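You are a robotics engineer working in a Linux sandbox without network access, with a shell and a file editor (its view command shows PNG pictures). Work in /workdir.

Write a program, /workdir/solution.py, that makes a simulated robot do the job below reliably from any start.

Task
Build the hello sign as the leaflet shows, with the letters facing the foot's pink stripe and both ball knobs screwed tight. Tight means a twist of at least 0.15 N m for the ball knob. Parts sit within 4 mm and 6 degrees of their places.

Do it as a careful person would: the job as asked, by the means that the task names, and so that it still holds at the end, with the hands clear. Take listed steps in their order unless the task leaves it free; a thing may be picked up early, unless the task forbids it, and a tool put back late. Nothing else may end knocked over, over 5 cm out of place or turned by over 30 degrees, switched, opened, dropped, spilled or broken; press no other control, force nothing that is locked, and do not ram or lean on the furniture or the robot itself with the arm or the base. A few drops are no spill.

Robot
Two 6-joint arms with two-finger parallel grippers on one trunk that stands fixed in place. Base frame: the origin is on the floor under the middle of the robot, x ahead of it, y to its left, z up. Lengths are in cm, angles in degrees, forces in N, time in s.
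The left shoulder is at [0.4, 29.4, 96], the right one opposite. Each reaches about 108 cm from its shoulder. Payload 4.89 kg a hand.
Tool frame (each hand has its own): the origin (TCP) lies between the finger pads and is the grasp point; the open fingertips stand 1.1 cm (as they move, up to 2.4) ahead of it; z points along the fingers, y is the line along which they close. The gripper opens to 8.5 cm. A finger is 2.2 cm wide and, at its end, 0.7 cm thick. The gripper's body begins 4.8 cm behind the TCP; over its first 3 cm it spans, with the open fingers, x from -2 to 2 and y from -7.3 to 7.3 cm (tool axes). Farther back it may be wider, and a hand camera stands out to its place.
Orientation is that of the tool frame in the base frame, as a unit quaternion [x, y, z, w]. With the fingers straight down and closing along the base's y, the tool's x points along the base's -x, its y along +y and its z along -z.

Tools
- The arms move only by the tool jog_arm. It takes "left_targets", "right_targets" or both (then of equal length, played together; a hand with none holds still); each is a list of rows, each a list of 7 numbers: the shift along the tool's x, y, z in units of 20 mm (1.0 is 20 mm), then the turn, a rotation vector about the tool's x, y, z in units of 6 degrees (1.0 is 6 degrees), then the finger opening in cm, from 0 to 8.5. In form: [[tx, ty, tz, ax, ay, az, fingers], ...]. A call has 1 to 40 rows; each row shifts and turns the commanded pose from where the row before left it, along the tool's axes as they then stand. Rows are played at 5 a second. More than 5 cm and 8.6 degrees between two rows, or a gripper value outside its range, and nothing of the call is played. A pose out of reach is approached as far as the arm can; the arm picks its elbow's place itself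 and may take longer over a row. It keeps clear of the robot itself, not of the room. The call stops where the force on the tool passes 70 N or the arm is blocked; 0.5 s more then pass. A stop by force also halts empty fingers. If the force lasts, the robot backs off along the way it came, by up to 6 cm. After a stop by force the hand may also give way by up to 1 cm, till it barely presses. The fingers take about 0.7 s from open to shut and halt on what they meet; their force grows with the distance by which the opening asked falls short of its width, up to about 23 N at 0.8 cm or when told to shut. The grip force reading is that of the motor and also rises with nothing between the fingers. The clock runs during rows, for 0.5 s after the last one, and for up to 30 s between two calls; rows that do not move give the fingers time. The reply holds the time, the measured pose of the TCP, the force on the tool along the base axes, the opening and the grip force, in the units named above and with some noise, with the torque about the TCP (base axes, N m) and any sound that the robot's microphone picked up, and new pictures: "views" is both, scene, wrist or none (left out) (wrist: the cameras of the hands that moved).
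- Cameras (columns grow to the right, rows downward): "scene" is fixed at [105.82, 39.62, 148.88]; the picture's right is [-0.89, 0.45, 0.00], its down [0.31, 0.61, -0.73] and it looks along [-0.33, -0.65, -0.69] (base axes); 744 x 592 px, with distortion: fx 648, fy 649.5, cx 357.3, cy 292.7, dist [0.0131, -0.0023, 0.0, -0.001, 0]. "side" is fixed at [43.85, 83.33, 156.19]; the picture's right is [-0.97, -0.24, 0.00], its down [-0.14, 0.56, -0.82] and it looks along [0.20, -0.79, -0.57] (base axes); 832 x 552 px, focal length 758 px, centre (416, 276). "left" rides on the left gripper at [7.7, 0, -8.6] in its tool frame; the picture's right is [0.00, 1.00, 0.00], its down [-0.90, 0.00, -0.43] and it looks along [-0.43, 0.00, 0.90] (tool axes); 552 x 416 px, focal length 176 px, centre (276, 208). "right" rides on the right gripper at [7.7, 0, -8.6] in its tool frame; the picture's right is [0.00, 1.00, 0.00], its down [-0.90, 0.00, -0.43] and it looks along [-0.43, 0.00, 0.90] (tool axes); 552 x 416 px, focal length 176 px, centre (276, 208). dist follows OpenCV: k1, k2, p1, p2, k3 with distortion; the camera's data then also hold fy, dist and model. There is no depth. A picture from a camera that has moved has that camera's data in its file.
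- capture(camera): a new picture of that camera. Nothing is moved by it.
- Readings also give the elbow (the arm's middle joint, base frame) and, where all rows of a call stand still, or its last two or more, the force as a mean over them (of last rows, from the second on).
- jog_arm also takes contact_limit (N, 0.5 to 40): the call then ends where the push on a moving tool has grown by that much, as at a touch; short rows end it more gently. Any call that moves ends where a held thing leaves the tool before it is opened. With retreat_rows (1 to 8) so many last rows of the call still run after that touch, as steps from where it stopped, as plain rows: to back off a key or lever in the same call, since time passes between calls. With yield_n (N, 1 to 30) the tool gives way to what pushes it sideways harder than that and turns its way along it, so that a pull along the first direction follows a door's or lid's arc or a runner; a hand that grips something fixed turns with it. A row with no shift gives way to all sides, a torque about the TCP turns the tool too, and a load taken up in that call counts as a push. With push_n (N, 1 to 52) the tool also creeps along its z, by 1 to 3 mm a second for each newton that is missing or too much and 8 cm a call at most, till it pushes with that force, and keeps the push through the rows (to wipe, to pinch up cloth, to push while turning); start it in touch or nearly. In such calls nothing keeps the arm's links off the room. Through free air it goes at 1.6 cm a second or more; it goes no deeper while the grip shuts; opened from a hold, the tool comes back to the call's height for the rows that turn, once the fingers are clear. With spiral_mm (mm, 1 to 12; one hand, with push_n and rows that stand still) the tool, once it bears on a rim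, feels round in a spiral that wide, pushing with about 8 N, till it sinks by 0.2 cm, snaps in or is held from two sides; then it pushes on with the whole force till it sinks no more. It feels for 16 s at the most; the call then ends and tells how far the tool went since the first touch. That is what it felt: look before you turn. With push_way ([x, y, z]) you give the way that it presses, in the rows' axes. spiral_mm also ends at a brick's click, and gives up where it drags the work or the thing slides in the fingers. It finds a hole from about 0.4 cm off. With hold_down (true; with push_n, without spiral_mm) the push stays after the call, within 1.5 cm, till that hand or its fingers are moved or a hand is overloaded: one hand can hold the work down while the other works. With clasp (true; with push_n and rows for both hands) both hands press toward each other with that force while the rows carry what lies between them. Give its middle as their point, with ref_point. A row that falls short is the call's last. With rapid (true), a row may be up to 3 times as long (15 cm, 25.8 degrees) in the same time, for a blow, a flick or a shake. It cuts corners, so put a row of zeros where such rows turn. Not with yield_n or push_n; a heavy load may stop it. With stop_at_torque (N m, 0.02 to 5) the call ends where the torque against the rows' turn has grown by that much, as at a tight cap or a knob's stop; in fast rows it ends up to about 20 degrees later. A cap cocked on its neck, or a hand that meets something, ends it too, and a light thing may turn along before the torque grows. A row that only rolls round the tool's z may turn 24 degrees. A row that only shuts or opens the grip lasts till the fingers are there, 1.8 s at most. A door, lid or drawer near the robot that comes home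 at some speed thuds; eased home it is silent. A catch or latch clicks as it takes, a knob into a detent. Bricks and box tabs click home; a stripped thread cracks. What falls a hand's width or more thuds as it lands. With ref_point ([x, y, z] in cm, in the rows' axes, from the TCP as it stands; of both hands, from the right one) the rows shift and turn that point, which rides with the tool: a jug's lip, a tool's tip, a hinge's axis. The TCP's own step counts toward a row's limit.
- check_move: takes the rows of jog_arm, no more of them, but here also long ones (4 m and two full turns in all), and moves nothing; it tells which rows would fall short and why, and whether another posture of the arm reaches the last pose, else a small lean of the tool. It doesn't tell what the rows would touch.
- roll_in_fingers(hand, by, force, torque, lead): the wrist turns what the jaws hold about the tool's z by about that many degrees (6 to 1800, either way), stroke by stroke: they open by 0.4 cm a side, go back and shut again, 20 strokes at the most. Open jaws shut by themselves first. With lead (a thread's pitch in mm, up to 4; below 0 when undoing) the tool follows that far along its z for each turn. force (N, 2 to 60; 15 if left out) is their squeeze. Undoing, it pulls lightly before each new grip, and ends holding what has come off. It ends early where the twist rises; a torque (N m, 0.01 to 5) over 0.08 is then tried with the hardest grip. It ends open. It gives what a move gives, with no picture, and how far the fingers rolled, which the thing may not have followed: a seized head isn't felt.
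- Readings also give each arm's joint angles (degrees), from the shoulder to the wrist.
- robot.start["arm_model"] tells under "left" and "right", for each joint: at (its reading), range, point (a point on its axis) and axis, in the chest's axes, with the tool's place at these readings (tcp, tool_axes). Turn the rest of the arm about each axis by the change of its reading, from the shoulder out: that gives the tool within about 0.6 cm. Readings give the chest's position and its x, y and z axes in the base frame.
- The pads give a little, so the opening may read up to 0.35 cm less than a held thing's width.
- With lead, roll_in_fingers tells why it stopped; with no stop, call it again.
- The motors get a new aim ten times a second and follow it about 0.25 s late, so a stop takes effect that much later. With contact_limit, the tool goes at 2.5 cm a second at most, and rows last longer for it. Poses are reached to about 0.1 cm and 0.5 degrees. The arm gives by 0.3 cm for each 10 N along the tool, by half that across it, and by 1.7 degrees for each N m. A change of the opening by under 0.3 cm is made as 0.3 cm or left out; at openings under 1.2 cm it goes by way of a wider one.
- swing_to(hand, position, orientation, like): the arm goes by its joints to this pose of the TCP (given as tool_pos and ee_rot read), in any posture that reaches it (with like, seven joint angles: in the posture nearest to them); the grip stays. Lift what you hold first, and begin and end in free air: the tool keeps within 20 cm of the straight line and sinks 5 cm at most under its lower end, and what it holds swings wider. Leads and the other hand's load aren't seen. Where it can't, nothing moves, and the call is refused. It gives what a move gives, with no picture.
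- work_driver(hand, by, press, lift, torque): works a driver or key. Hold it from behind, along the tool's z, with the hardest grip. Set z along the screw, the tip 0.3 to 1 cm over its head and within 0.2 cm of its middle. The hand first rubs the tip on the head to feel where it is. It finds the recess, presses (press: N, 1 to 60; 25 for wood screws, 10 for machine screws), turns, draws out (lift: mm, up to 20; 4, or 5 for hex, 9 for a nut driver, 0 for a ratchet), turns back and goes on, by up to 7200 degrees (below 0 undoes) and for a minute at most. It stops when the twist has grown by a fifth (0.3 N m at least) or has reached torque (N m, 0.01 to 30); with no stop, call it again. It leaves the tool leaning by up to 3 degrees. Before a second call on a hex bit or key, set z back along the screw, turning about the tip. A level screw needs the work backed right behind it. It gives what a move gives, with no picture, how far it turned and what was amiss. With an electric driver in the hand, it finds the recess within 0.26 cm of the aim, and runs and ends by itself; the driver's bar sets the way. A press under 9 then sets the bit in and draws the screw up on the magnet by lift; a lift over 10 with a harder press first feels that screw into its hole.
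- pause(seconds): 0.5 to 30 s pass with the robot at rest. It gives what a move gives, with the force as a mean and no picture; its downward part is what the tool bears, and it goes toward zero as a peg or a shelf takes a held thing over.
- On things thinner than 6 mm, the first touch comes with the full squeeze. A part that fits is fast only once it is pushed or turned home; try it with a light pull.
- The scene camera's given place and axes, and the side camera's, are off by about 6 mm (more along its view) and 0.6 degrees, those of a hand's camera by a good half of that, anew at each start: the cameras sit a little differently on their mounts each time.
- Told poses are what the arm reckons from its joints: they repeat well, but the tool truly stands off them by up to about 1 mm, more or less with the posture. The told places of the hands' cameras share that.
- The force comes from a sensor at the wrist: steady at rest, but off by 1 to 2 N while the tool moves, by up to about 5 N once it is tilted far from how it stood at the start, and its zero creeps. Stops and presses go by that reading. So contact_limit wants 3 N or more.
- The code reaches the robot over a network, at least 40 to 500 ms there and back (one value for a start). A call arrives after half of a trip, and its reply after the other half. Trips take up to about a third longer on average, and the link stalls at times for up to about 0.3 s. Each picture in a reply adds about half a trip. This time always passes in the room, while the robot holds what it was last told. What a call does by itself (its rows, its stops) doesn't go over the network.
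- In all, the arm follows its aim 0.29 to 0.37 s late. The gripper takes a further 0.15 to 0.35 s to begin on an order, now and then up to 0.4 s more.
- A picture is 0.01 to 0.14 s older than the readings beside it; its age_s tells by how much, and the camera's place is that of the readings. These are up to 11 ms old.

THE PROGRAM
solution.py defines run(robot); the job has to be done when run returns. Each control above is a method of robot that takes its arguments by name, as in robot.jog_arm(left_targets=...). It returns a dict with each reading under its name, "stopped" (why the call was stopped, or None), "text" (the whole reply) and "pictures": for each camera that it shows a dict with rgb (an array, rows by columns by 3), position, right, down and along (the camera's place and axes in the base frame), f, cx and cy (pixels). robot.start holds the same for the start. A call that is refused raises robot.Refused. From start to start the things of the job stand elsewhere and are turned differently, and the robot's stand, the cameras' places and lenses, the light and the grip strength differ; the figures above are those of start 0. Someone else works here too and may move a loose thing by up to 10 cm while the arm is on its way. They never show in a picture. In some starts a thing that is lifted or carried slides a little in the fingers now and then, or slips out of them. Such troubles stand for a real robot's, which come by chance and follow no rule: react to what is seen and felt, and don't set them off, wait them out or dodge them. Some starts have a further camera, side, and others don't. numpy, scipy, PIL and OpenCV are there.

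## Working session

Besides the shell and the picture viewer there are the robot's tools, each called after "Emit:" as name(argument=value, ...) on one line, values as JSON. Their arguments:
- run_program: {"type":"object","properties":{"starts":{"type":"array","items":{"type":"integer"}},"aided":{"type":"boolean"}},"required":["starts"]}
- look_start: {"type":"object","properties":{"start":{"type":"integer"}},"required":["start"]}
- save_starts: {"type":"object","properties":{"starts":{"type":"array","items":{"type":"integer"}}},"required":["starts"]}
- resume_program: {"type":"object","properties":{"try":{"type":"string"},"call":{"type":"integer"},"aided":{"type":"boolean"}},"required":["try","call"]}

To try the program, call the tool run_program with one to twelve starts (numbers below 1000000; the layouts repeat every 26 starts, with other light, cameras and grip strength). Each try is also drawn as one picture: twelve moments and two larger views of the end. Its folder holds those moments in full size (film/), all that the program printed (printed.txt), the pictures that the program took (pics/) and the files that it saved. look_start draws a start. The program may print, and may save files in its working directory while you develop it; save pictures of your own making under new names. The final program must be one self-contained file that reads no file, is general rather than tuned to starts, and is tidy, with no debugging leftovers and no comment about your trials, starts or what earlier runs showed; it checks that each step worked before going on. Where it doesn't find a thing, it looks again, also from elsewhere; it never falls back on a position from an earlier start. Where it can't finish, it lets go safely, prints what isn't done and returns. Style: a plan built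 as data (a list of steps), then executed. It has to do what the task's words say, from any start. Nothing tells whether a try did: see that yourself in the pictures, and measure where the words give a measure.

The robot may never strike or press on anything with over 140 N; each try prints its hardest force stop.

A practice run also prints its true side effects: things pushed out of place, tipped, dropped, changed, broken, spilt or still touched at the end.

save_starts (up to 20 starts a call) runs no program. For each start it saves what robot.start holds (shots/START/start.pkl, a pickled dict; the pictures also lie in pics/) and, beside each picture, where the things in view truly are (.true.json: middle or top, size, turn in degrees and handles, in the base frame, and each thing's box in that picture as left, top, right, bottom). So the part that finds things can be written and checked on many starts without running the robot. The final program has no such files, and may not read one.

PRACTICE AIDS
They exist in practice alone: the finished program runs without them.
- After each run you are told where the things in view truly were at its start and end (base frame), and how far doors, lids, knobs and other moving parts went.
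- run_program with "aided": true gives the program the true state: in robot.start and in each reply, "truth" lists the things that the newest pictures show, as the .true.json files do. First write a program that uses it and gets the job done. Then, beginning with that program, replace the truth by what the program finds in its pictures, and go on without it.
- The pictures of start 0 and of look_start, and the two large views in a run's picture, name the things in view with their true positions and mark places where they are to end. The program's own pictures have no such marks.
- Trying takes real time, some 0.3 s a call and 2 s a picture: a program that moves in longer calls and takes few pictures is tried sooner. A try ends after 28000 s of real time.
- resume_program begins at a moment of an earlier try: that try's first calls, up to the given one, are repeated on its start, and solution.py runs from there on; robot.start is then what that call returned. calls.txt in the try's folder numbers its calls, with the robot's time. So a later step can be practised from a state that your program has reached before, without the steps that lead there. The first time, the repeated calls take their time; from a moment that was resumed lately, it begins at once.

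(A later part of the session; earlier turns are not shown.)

```bash
cd /workdir && cat dev/e_arm.py dev/f_see.py
```

```text
# ---------------------------------------------------------------- driving an arm

class Trouble(Exception):
    """Something did not go as it should have."""


class Blocked(Trouble):
    """No way was found to do something; nothing has been moved."""


class Arm:
    """One arm of the robot. Every move is reckoned from the pose that was last read."""

    def __init__(self, robot, side):
        self.robot, self.side = robot, side
        self.linkage = Linkage(side, robot.start)
        self.reading = robot.start
        self.opening = min(self.gap, WIDEST)

    def read(self, name):
        return self.reading[f"{self.side}_{name}"]

    @property
    def tool(self):
        return pose(self.read("tool_pos"), Rotation.from_quat(self.read("ee_rot")).as_matrix())

    @property
    def joints(self):
        return np.delete(self.read("joint angles"), 2)

    @property
    def gap(self):
        return self.read("finger_gap")

    @property
    def boxes(self):
        return self.linkage.boxes(self.joints, self.gap)

    def call(self, control, **arguments):
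        """Uses one of the robot's moving controls, and tells why that was stopped, if it was."""
        try:
            self.reading = getattr(self.robot, control)(**arguments)
        except self.robot.Refused as refusal:
            raise Trouble(str(refusal)) from refusal
        return self.reading["stopped"] or ""

    def jog(self, poses, **options):
        """Goes through the poses. Tells whether a limit that was set ended it early; any other stop is trouble."""
        steps = [twist_between(a, b) for a, b in zip([self.tool, *poses], poses)]
        rows = [[*map(float, step[:3] / 2), *map(float, np.degrees(step[3:]) / 6), float(self.opening)]
                for step in steps]
        for first in range(0, len(rows), 40):
            stopped = self.call("jog_arm", **{f"{self.side}_targets": rows[first:first + 40]}, views="none", **options)
            if "as much as was asked" in stopped:
                return True
            if stopped:
                raise Trouble(stopped)
        return False

    def line(self, goal, stride=2.0, **options):
        distance, angle = apart(self.tool, goal)
        return self.jog(between(self.tool, goal, int(max(distance / stride, angle / 6)) + 1), **options)

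    def stay(self, rows=3, **options):
        return self.jog([self.tool] * rows, **options)

    def follow(self, postures):
        """Goes along straight ways between postures, slowing at each of them."""
        for a, b in zip(postures, postures[1:]):
            fine = self.linkage.tool(np.linspace(a, b, 201))
            pace = np.array([apart(p, q) for p, q in zip(fine, fine[1:])]) / (3.0, 6.5)
            covered = np.r_[0, np.cumsum(pace.max(1))]
            count = int(covered[-1]) + 2
            share = np.linspace(0, 1, count + 2)[1:]
            eased = 0.7 * share + 0.3 * share * share * (3 - 2 * share)
            along = np.interp(eased * covered[-1], covered, np.linspace(0, 1, 201))
            way = self.linkage.tool(a + along[:, None] * (b - a))
            self.jog(way)
            if apart(self.tool, way[-1])[0] > 1.5:
                raise Trouble("the arm did not get through")

    def grip(self, opening, **options):
        self.opening = min(opening, WIDEST)
        self.stay(**options)


# ---------------------------------------------------------------- seeing

HUE_TABLE = np.array(list(HUES.values()), np.float32)
SHADE_TABLE = np.array(list(SHADES.values()), np.float32)
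TINTS = np.array([turn(Z, direction)[:2, 0] * (least > 0) / (1.2 * least + 0.05) for direction, _, least, _ in HUES.values()]
                 + [(0, 0)] * len(SHADES), np.float32)
BRIGHT = COLOURS.index("bright")
ON_TABLE = (2, 2, 1e-4, 1e-3, 1e-3, 15)       # how far a pose may be off: three shifts, three turns
ANY_WAY = (2, 2, 1, 8, 8, 15)
TOPS = (1.0, 3.2, 4.0)                        # of the holder, the block and the foot, on which a part may lie
PLAIN = 14.0                                  # by this much one way of lying has to lead all others


@dataclass(eq=False)
class Thing:
    kind: Kind
    pose: np.ndarray = None
    sure: bool = False      # it need not be examined
    guessed: bool = False   # it could not be seen which way round it is
    handled: bool = False   # it has been in the fingers
    seated: bool = False    # it has been built in

    @property
    def boxes(self):
        return self.kind.boxes.at(self.pose)

    @property
    def middle(self):
        return carry(self.pose, [self.kind.middle])[0]

    def room(self, others, enough=1.0):
        """How far it is from other boxes, up to `enough`."""
        return clearance(self.boxes.frames[None], self.boxes.halves, others, enough)[0]


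@dataclass(eq=False)
class Camera:
    """How far a camera may be off its told pose, and how far it was found to be."""
    spread: tuple
    error: np.ndarray = field(default_factory=lambda: np.zeros(6))


def tone(rgb):
    """Pixel values on a scale on which a change of light is a shift."""
    return np.log((rgb + 10) / (295 - rgb))


def hue(rgb):
    return -np.diff(tone(rgb), axis=-1)


class View:
    """A picture, its camera's geometry, and the robot's parts that stood in it."""

    def __init__(self, picture, camera, robot_boxes):
        self.camera = camera
        self.robot_boxes = robot_boxes.only(robot_boxes.distances(np.array(picture["position"])) > 0.5)
        self.rgb = cv2.GaussianBlur(picture["rgb"].astype(np.float32), (0, 0), 0.5)
        axes = np.stack([picture[name] for name in ("right", "down", "along")], 1)
        self.told = pose(picture["position"], Rotation.from_matrix(axes).as_matrix())
        self.focal = np.array([picture["f"], picture.get("fy", picture["f"])])
        self.centre = np.array([picture["cx"], picture["cy"]]) - 0.5
        self.distortion = picture.get("dist", np.zeros(5))
        self.table_hue = np.array([0.4, 0.46], np.float32)

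    @property
    def frame(self):
        return twisted(self.told, self.camera.error)

    def project(self, points):
        """Pixel places and depths of points, and which of them fall into the picture."""
        local = carry(inverse(self.frame), points)
        depth = local[..., 2]
        x, y = np.moveaxis(local[..., :2] / np.maximum(depth, 1e-3)[..., None], -1, 0)
        k1, k2, p1, p2, k3 = self.distortion
        r = x * x + y * y
        gain = 1 + r * (k1 + r * (k2 + r * k3))
        pixels = self.centre + self.focal * np.stack([x * gain + 2 * p1 * x * y + p2 * (r + 2 * x * x),
                                                      y * gain + 2 * p2 * x * y + p1 * (r + 2 * y * y)], -1)
        inside = (pixels > 3).all(-1) & (pixels < np.array(self.rgb.shape[1::-1]) - 4).all(-1) & (r < 6) & (depth > 2)
        return pixels, depth, inside

    def shows(self, points, blinds):
        """Which points are in the picture with neither the robot nor one of the blinds before them."""
        shown = self.project(points)[2]
        shown[shown] = ~Boxes.joined([self.robot_boxes, blinds]).hide(self.frame[:3, 3], points[shown])
        return shown

    def colours(self, pixels):
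        """The picture's colours at a table of pixel places."""
        return cv2.remap(self.rgb, pixels.astype(np.float32), None, cv2.INTER_LINEAR, borderMode=cv2.BORDER_REPLICATE)

    def balance(self, points, blinds):
        """Takes the table's hue from points of its top."""
        pixels = self.project(points[self.shows(points, blinds)])[0]
        if len(pixels) > 30:
            rgb = self.colours(pixels[None])[0]
            hues, usable = hue(rgb), (rgb[:, 0] > 45) & (rgb[:, 0] < 250)
            for width in (0.25, 0.12, 0.08, 0.08):
                weights = usable * np.exp(-((hues - self.table_hue) ** 2).sum(1) / (2 * width ** 2))
                self.table_hue = np.float32((weights @ hues + self.table_hue) / (weights.sum() + 1))

    def evidence(self, rgb, colours):
        """How much a table of pixels speaks for the colour given for each of its rows."""
        colours = np.broadcast_to(colours, rgb.shape[:1])[:, None]
        direction, spread, least, most = np.moveaxis(HUE_TABLE[np.minimum(colours, len(HUES) - 1)], -1, 0)
        a, b = np.moveaxis(hue(rgb) - self.table_hue, -1, 0)
        strength, off = np.hypot(a, b), (np.degrees(np.arctan2(b, a)) - direction + 180) % 360 - 180
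        own = (np.clip(0.5 + (strength - least) / np.abs(least) * 1.4, 0, 1) * np.clip(0.5 + 2 * (1 - strength / most), 0, 1)
               * np.clip((rgb.max(-1) - 12) / 16, 0, 1) / (1 + np.square(np.square(off / spread))))
        channels = tone(np.dstack([rgb, rgb.min(-1)]))
        return np.where(colours < len(HUES), own, (channels * SHADE_TABLE[np.maximum(colours - len(HUES), 0)]).sum(-1))


class Outline:
    """Samples along what a view should show of a thing's outlines."""

    def __init__(self, thing, view, blinds):
        look, frame = thing.kind.look, view.frame
        eye = carry(inverse(thing.pose), frame[None, :3, 3])[0]
        rim = look.outline(eye)
        rim = rim[view.shows(carry(thing.pose, look.points[rim]), blinds)]
        patches, rays = look.patches[rim], look.points[rim] - eye
        across = np.cross(rays, look.steps[rim])
        inward = np.einsum("ni,ni->n", look.middles[patches] - eye, unit(across))
        outward = unit(across) * -np.sign(inward)[:, None] @ thing.pose[:3, :3].T
        flat = outward @ frame[:3, :2]
        self.view, self.colours, self.patches = view, look.colours[patches], patches
        self.points = carry(thing.pose, look.points[rim])
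        self.pixels, depths, _ = view.project(self.points)
        self.normals = unit(flat)
        self.gains = outward * (view.focal[0] / depths / np.linalg.norm(flat, axis=1))[:, None]
        lengths = np.linalg.norm(across, axis=1) * view.focal[0] / depths / np.linalg.norm(rays, axis=1)
        self.halves = np.abs(inward) * np.linalg.norm(self.gains, axis=1)
        self.weights = np.minimum(lengths / 3, 1) * np.clip(self.halves - 0.6, 0, 1)

    def profiles(self, offsets, moved=0):
        """The colours across each sample, and two measures of its own colour there: an absolute and a relative one."""
        rgb = self.view.colours(self.pixels[:, None] + moved + offsets[..., None] * self.normals[:, None])
        absolute, tints = self.view.evidence(rgb, self.colours), TINTS[self.colours, None]
        return rgb, np.array([absolute, np.where(tints.any(-1), (hue(rgb) * tints).sum(-1), absolute)])

    def matches(self, moved=0):
        """How well each sample parts its patch's colour from another one, from -1 to 1."""
        if not len(self.points):
            return np.zeros(0)
        depths = np.clip(self.halves, 1, np.maximum(2, 0.25 * np.linalg.norm(self.gains, axis=1)))
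        evidence = self.profiles(depths[:, None] * (-1, 1), moved)[1]
        steps = np.clip(evidence[..., 0] - evidence[..., 1], -1, 1).max(0)
        return np.where(self.colours == BRIGHT, np.maximum(steps, -0.5 * steps), steps)     # a top may be in shadow

    def edges(self, reach):
        """How far out from each sample its edge lies in the picture (pixels), and how plain that edge is."""
        stride = max(0.5, reach / 8)
        offsets = stride * np.arange(-int(reach / stride) - 4, int(reach / stride) + 5)
        rgb, evidence = self.profiles(offsets)
        slope = np.linalg.norm(rgb[:, 2:] - rgb[:, :-2], axis=-1)
        spans = np.lib.stride_tricks.sliding_window_view(evidence, 3, -1).mean(-1)
        step = np.clip(spans[..., :-6] - spans[..., 6:], 0, 1).mean(0)
        before, slope, after, offsets = slope[:, 2:-4], slope[:, 3:-3], slope[:, 4:-2], offsets[4:-4]
        contrast = slope / (slope + 0.08 * rgb[:, 4:-4].mean(-1) + 4)
        plain = step * contrast * ((slope >= before) & (slope > after))
        best = np.arange(len(plain)), (plain / (1 + (offsets / reach) ** 2)).argmax(1)
        bend = np.maximum(2 * slope[best] - before[best] - after[best], 1e-6)
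        return offsets[best[1]] + stride * np.clip((after[best] - before[best]) / bend / 2, -0.5, 0.5), plain[best]


def in_radians(spread):
    return np.r_[spread[:3], np.radians(spread[3:])]


def fit(things, views, blinds, spread, reaches=(6, 4, 2.5, 2), axes=None, cameras=()):
    """Moves things, and corrects cameras, till the outlines lie on the views' edges.

    `blinds` gives what may hide a thing. `spread` tells how far each may be off, along `axes` (a pose) if given, else
    along the base's axes at its middle.
    """
    anchors = [pose(thing.middle) if axes is None else axes for thing in things]
    held = [inverse(anchor) @ thing.pose for anchor, thing in zip(anchors, things)]
    state = np.array([np.zeros(6)] * len(things) + [camera.error for camera in cameras])
    stiffness = np.concatenate([in_radians(spread)] * len(things) + [in_radians(c.spread) for c in cameras]) ** -2.0

    def moments(frame, outline):
        gains = outline.gains @ frame[:3, :3]
        return np.hstack([gains, np.cross(carry(inverse(frame), outline.points), gains)])

    for reach in reaches:
        rows, offsets, weights = [np.zeros((0, state.size))], [[]], [[]]
        for number, thing in enumerate(things):
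            before = blinds(thing)
            for outline in (Outline(thing, view, before) for view in views):
                if len(outline.points):
                    slopes = np.zeros((len(outline.points), *state.shape))
                    slopes[:, number] = moments(anchors[number] @ pose(state[number, :3]), outline)
                    if outline.view.camera in cameras:
                        slopes[:, len(things) + cameras.index(outline.view.camera)] = -moments(outline.view.frame, outline)
                    offset, plain = outline.edges(reach)
                    rows.append(slopes.reshape(len(slopes), -1))
                    offsets.append(offset)
                    weights.append(plain * outline.weights)
        rows, offsets, weights = map(np.concatenate, (rows, offsets, weights))
        step = np.zeros(state.size)
        for width in reach * np.array([1, 0.5, 0.3, 0.25]):
            trusted = rows.T * weights / (1 + ((offsets - rows @ step) / width) ** 2) ** 2
            step = np.linalg.solve(trusted @ rows + np.diag(stiffness), trusted @ offsets - stiffness * state.ravel())
        state += step.reshape(state.shape)
        for thing, anchor, hold, twist in zip(things, anchors, held, state):
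            thing.pose = twisted(anchor, twist) @ hold
        for camera, error in zip(cameras, state[len(things):]):
            camera.error = error.copy()


def align(views, things, blinds):
    """Turns the camera of some views, by up to two degrees, so that they best bear out the things' outlines."""
    outlines = [Outline(thing, view, blinds(thing)) for thing in things for view in views]
    span = np.arange(-24.0, 25, 2)
    right, down = max(itertools.product(span, span),
                      key=lambda moved: sum(outline.weights @ outline.matches(moved) for outline in outlines))
    views[0].camera.error = views[0].camera.error + np.r_[0, 0, 0, down, -right, 0] / views[0].focal[0]


def agreement(thing, views, blinds):
    """Per patch, how much of a thing's outlines the views should show, and how much of that they bear out."""
    totals = np.zeros((2, len(thing.kind.look.colours)))
    for view in views:
        outline = Outline(thing, view, blinds)
        np.add.at(totals[0], outline.patches, outline.weights)
        np.add.at(totals[1], outline.patches, outline.weights * outline.matches())
    return totals


# ---------------------------------------------------------------- finding things

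def sample(views, points, colour, blinds):
    """For each view, the evidence for a colour at a table of points; NaN where it does not show them."""
    return np.array([np.where(view.shows(points, blinds), view.evidence(view.colours(view.project(points)[0]), colour),
                              np.nan) for view in views])


def agreed(evidence):
    """What several views make of their samples together."""
    return np.float32(np.nansum(evidence, 0) / (np.isfinite(evidence).sum(0) + 0.7))


def rises(light, least, most):
    """Summed over the views, by how much each row of their samples is brighter just after it than just before."""
    light = np.pad(light, ((0, 0), (2, 2), (0, 0)), constant_values=np.nan)
    rise = np.minimum(light[:, 3:-1], light[:, 4:]) - np.maximum(light[:, :-4], light[:, 1:-3])
    return np.nan_to_num(np.clip(rise, 0, most) - least).sum(0)


def find_table(views):
    """The table's near right corner. Its top is brighter than what lies beyond its front edge and its end."""
    span = np.arange(-130.0, 131)
    light = sample(views, grid(span, span, TABLE_TOP), BRIGHT, NOTHING).astype(np.float32)
    out, along = np.arange(25.0, 90), np.arange(-110.0, 110)
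    lines = []
    for angle in range(-70, 71):
        cells = np.float32(carry(turn(Z, angle), grid(out, along))[..., 1::-1] - span[0])
        turned = np.array([cv2.remap(one, cells, None, cv2.INTER_NEAREST, borderValue=np.nan) for one in light])
        runs = np.cumsum(rises(turned, 0.5, 1.5)[:, ::-1], 1)
        gains = (runs - np.minimum.accumulate(runs, 1))[:, ::-1]
        row = gains.max(1).argmax()
        lines.append((gains.max(), angle, out[row], gains[row]))
    _, angle, front, gains = max(lines)
    edge = shift(z=TABLE_TOP) @ turn(Z, angle) @ shift(x=front)
    for view in views:
        view.balance(carry(edge, grid(np.arange(2.0, 36), along[gains.argmax()] + np.arange(5.0, 70))), NOTHING)
    return Thing(TABLE, to_table_end(edge, along, views, 0.4 * gains))


def to_table_end(edge, ends, views, bonus=0.0):
    """Slides a pose along the table's front edge to where the table ends."""
    points = carry(edge, grid(np.arange(1.0, 45), ends).swapaxes(0, 1))
    rise = sum(rises(sample(views, points, colour, NOTHING), 0.03, 0.5) for colour in (BRIGHT, TABLE.look.colour))
    return edge @ shift(y=ends[(rise.sum(1) + bonus).argmax()])


def guesses(kind, views, table, blinds, count=3, cell=0.5):
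    """Poses in which a kind of thing best covers its colour, as the views agree on it; the likeliest first."""
    xs, ys = np.arange(-3, 60, cell), np.arange(-3, 90, cell)
    span = cell * np.arange(-1, 1.001, 1 / int(np.abs(kind.boxes.corners()).max() / cell + 5))
    span *= len(span) // 2
    beside = np.max([top * (blinds.distances(carry(table, grid(xs, ys, top - 0.1))).min(-1) == 0) for top in TOPS], 0)
    beside = cv2.dilate(beside, np.ones((7, 7)))
    found = []
    for lie, floor in itertools.product(kind.lies, (0 * beside, beside)):
        middle = Thing(kind, lie).middle
        if floor.any() and (kind not in PARTS or kind.boxes.at(lie).corners()[:, 2].min() > 0.3):
            continue
        level = agreed(sample(views, carry(table, grid(xs, ys, floor + middle[2])), kind.look.colour, blinds))
        turned = turn(Z, np.arange(0, 180, 6))
        turned = turned @ shift(-middle[0], -middle[1]) @ lie
        scores = []
        for frame in turned:
            away = kind.boxes.at(frame).distances(grid(span, span, middle[2])).min(-1)
            inside, ring = away < 0.05, (away > 0.4) & (away < 1.4)
            kernel = np.float32(inside / inside.sum() - 0.7 * ring / ring.sum())
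            scores.append(cv2.filter2D(level, -1, kernel, borderType=cv2.BORDER_CONSTANT))
        best, which = np.max(scores, 0) * (floor >= floor.any()), np.argmax(scores, 0)
        for _ in range(count):
            i, j = np.unravel_index(best.argmax(), best.shape)
            found.append((best[i, j], table @ shift(xs[i], ys[j], floor[i, j]) @ turned[which[i, j]]))
            best[np.hypot(xs[:, None] - xs[i], ys - ys[j]) < 3] = -1
    found.sort(key=lambda pair: -pair[0])
    return [frame for score, frame in found if score > max(0.55 * found[0][0], 0.08)]


def merit(thing, views, blinds):
    expected, borne = agreement(thing, views, blinds).sum(1)
    return borne - 0.35 * expected


def likeness(thing, views, blinds):
    """How much of a thing's outlines the views should show, and which share of that they bear out."""
    expected, borne = agreement(thing, views, blinds).sum(1)
    return expected, borne / (expected + 1)


def find_leaflet(views, table):
    """The leaflet on its stand, at the back of the table's end."""
    tries = [Thing(LEAFLET, table @ shift(x, 27)) for x in (36, 39, 42, 45)]
    for leaflet in tries:
        fit([leaflet], views, lambda _: NOTHING, (5, 0.1, 0.002, 0.02, 0.02, 8), (16, 10, 6, 4))
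        ys = np.arange(-36.0, 36.1, 0.5)
        board = np.insert(grid(ys, np.arange(0.5, 20))[..., :2], 0, 0, -1)
        white = sample(views, carry(leaflet.pose @ BOARD, board), LEAFLET.look.colour, NOTHING)
        white = np.nansum(white, (0, 2)) / (np.isfinite(white).sum((0, 2)) + 1)
        window = np.r_[[-1] * 4, [1] * 4, [0.05] * 77, [1] * 4, [-1] * 4]
        leaflet.pose = leaflet.pose @ shift(y=ys[np.convolve(white, window, "valid").argmax() + len(window) // 2])
        fit([leaflet], views, lambda _: NOTHING, ON_TABLE, (8, 5, 3))
    return max(tries, key=lambda leaflet: merit(leaflet, views, NOTHING))


def sharpest(views, thing, blinds, count=6):
    """The views that show most of a thing, no two of them from the same place."""
    best = {}
    for view in sorted(views, key=lambda view: -Outline(thing, view, blinds).weights.sum()):
        best.setdefault(tuple(view.told[:3, 3].round()), view)
    return list(best.values())[:count]


def differ(kind, a, b):
    return min(apart(a @ like, b)[1] for like in kind.alike) > 45


def ways(thing, views, blinds):
    """The thing in each turn that has the same outline, with its merit; the likeliest first."""
    twins = [Thing(thing.kind, thing.pose @ twin) for twin in thing.kind.twins]
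    return sorted(((merit(twin, views, blinds), twin) for twin in twins), key=lambda way: -way[0])


def overlaps(thing, others):
    """Whether much of a thing would be inside of others."""
    body = thing.boxes.only([0])
    return (others.distances(body.grown(-0.4 * body.halves).corners()).min(1, initial=1) < 0.05).mean() > 0.2


def tumbled(kind, near, views, blinds):
    """The pose near a place, in any turn, in which a kind of thing best covers its colours as the views agree on them."""
    random, body = np.random.default_rng(3), kind.boxes.at(pose(-kind.middle))
    cell = (np.abs(body.corners()).max() + 5) / 22
    corner = np.r_[near[:2] - 22 * cell, TABLE_TOP]
    cells = corner + cell * np.indices((45, 45, 30)).reshape(3, 45, -1).transpose(1, 2, 0)
    levels = {colour: agreed(sample(views, cells, colour, blinds)).reshape(45, 45, 30) for colour in kind.box_colours}
    inner = carry(body.frames, random.uniform(-1, 1, (len(body.frames), 30, 3)) * body.grown(-0.25).halves[:, None])
    outer = random.uniform(-1, 1, (400, 3)) * (body.halves[0] + 1.3)
    outer = outer[body.distances(outer).min(1) > 0.6][:40]
    shares = [1, 1 if kind in TULIPS else 0.3][:len(inner)]

    def cover(frames, points, colour):
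        places = (carry(frames, points) - corner) / cell
        return map_coordinates(levels[colour], np.moveaxis(places, -1, 0), order=1).mean(-1)

    chances = levels[kind.look.colour].ravel().astype(float) ** 4 + 1e-12
    frames = pose(random.choice(cells.reshape(-1, 3), 15000, p=chances / chances.sum()),
                  Rotation.random(15000, random).as_matrix())
    for spread in np.geomspace(1, 0.1, 8):
        scores = sum(share * cover(frames, *box) for share, *box in zip(shares, inner, kind.box_colours))
        frames = frames[np.argsort(0.7 * cover(frames, outer, kind.look.colour) - scores)[:60]]
        steps = spread * random.normal(0, 1, (2, 20, 60, 3))
        steps = pose(cell * steps[0], Rotation.from_rotvec(0.15 * steps[1].reshape(-1, 3)).as_matrix().reshape(20, 60, 3, 3))
        frames = np.concatenate([frames, *(frames @ steps)])
    return frames[0] @ pose(-kind.middle)


def can_rest(thing, others):
    """Whether a thing is neither sunk into the table or into others, nor afloat."""
    corners = thing.boxes.only([0]).corners()
    lowest = np.min([thing.kind.boxes.at(lie).frames[:, 2, 3] for lie in thing.kind.lies], 0)
    return (corners[:, 2].min() > TABLE_TOP - 0.6 and others.grown(-0.4).distances(corners).min() > 0
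            and ((thing.boxes.frames[:, 2, 3] < TABLE_TOP + lowest + 0.6).all() or thing.room(others) < 0.8))


def settle(kind, frames, views, blinds, spread, others=()):
    """The ways in which a thing may lie near some poses, with their merits, and some `others`; the likeliest first."""
    found = list(others)
    for frame in frames:
        for reaches in ((8, 5, 4) if kind in PARTS else (24, 18, 12, 8, 5), (4, 3, 2)):
            thing = Thing(kind, frame)
            fit([thing], views, lambda _: blinds, spread, reaches)
            ranked = [(score, twin) for score, twin in ways(thing, views, blinds)
                      if spread is ANY_WAY or np.allclose(abs(twin.pose[2]), abs(thing.pose[2]), atol=0.05)]
            frame = ranked[0][1].pose
        found += ranked
    return sorted(found, key=lambda way: -way[0])


def or_leaning(level, views, blinds):
    """The ways in which a part may lean if the views clearly speak for that, else the level ones given."""
    thing = level[0][1]
    kind, (expected, share) = thing.kind, likeness(thing, views, blinds)
    alone = thing.room(blinds) > 0.3 or kind is KNOB or kind in (HEART, *TULIPS) and thing.pose[2, 2] > 0.999
    if kind not in PARTS or alone and share > 0.85:
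        return level
    starts = [thing.pose, tumbled(kind, thing.middle, views, blinds)]
    if kind in (POST, RAIL):
        starts += list(starts[1] @ turn(np.eye(3)[kind.boxes.halves[0].argmax()], [45, 90, 135]))
    if kind in TULIPS:
        lying = shift(*Thing(kind, starts[1]).middle[:2], TABLE_TOP) @ turn(Z, heading(starts[1][:3, 2])) @ kind.rests[0]
        level = settle(kind, [lying], views, blinds, ON_TABLE, level)
    leaning = [way for way in settle(kind, starts, views, blinds, ANY_WAY) if can_rest(way[1], blinds)]
    best = level[0][0]
    return leaning if leaning and leaning[0][0] > best + (0.2 if alone else 0.05) * (abs(best) + expected / 2) else level


def find(kind, views, table, blinds, hints=(), upright=False):
    """The thing of a kind that the views bear out best, or None; and by how much its turn leads any other.

    An `upright` thing is taken to stand on its head only if that is plain to see.
    """
    def credit(ranked):
        thing = ranked[0][1]
        possible = carry(inverse(table), [thing.middle])[0, 0] > 0 and not overlaps(thing, blinds)
        return possible * likeness(thing, views, blinds)[1]

    frames, level, found = [*hints, *guesses(kind, views, table, blinds)], [], []
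    while frames and not (level and credit(level[-1]) > 0.7):
        sharp = sharpest(views, Thing(kind, frames[0]), blinds)
        first = settle(kind, frames[:1], sharp, blinds, ON_TABLE)
        middles = np.array([Thing(kind, frame).middle[:2] for frame in frames])
        here = np.linalg.norm(middles - [[middles[0]], [first[0][1].middle[:2]]], axis=-1).min(0) < 2.5
        ranked = settle(kind, itertools.compress(frames[1:], here[1:]), sharp, blinds, ON_TABLE, first)
        if kind is KNOB:    # from many sides, it looks much the same in every turn
            ranked = settle(kind, shift(*ranked[0][1].middle[:2], TABLE_TOP) @ KNOB_TURNS, sharp, blinds, ON_TABLE, ranked)
        level.append(ranked)
        frames = list(itertools.compress(frames, ~here))
    for ranked in sorted(level, key=credit, reverse=True)[:4]:
        found.append(or_leaning(ranked, sharpest(views, ranked[0][1], blinds), blinds))
        if credit(found[-1]) > 0.7:
            break
    ranked = max(found, key=credit, default=None)
    if not ranked or credit(ranked) < 0.25:
        return None, 0
    ranked = [(score - 1.5 * PLAIN * (upright and way.pose[2, 2] < -0.5), way) for score, way in ranked]
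    best, thing = max(ranked, key=lambda way: way[0])
    lead = best - max((score for score, other in ranked if differ(kind, thing.pose, other.pose)), default=0)
    return thing, lead * (credit(ranked) > 0.45)
```

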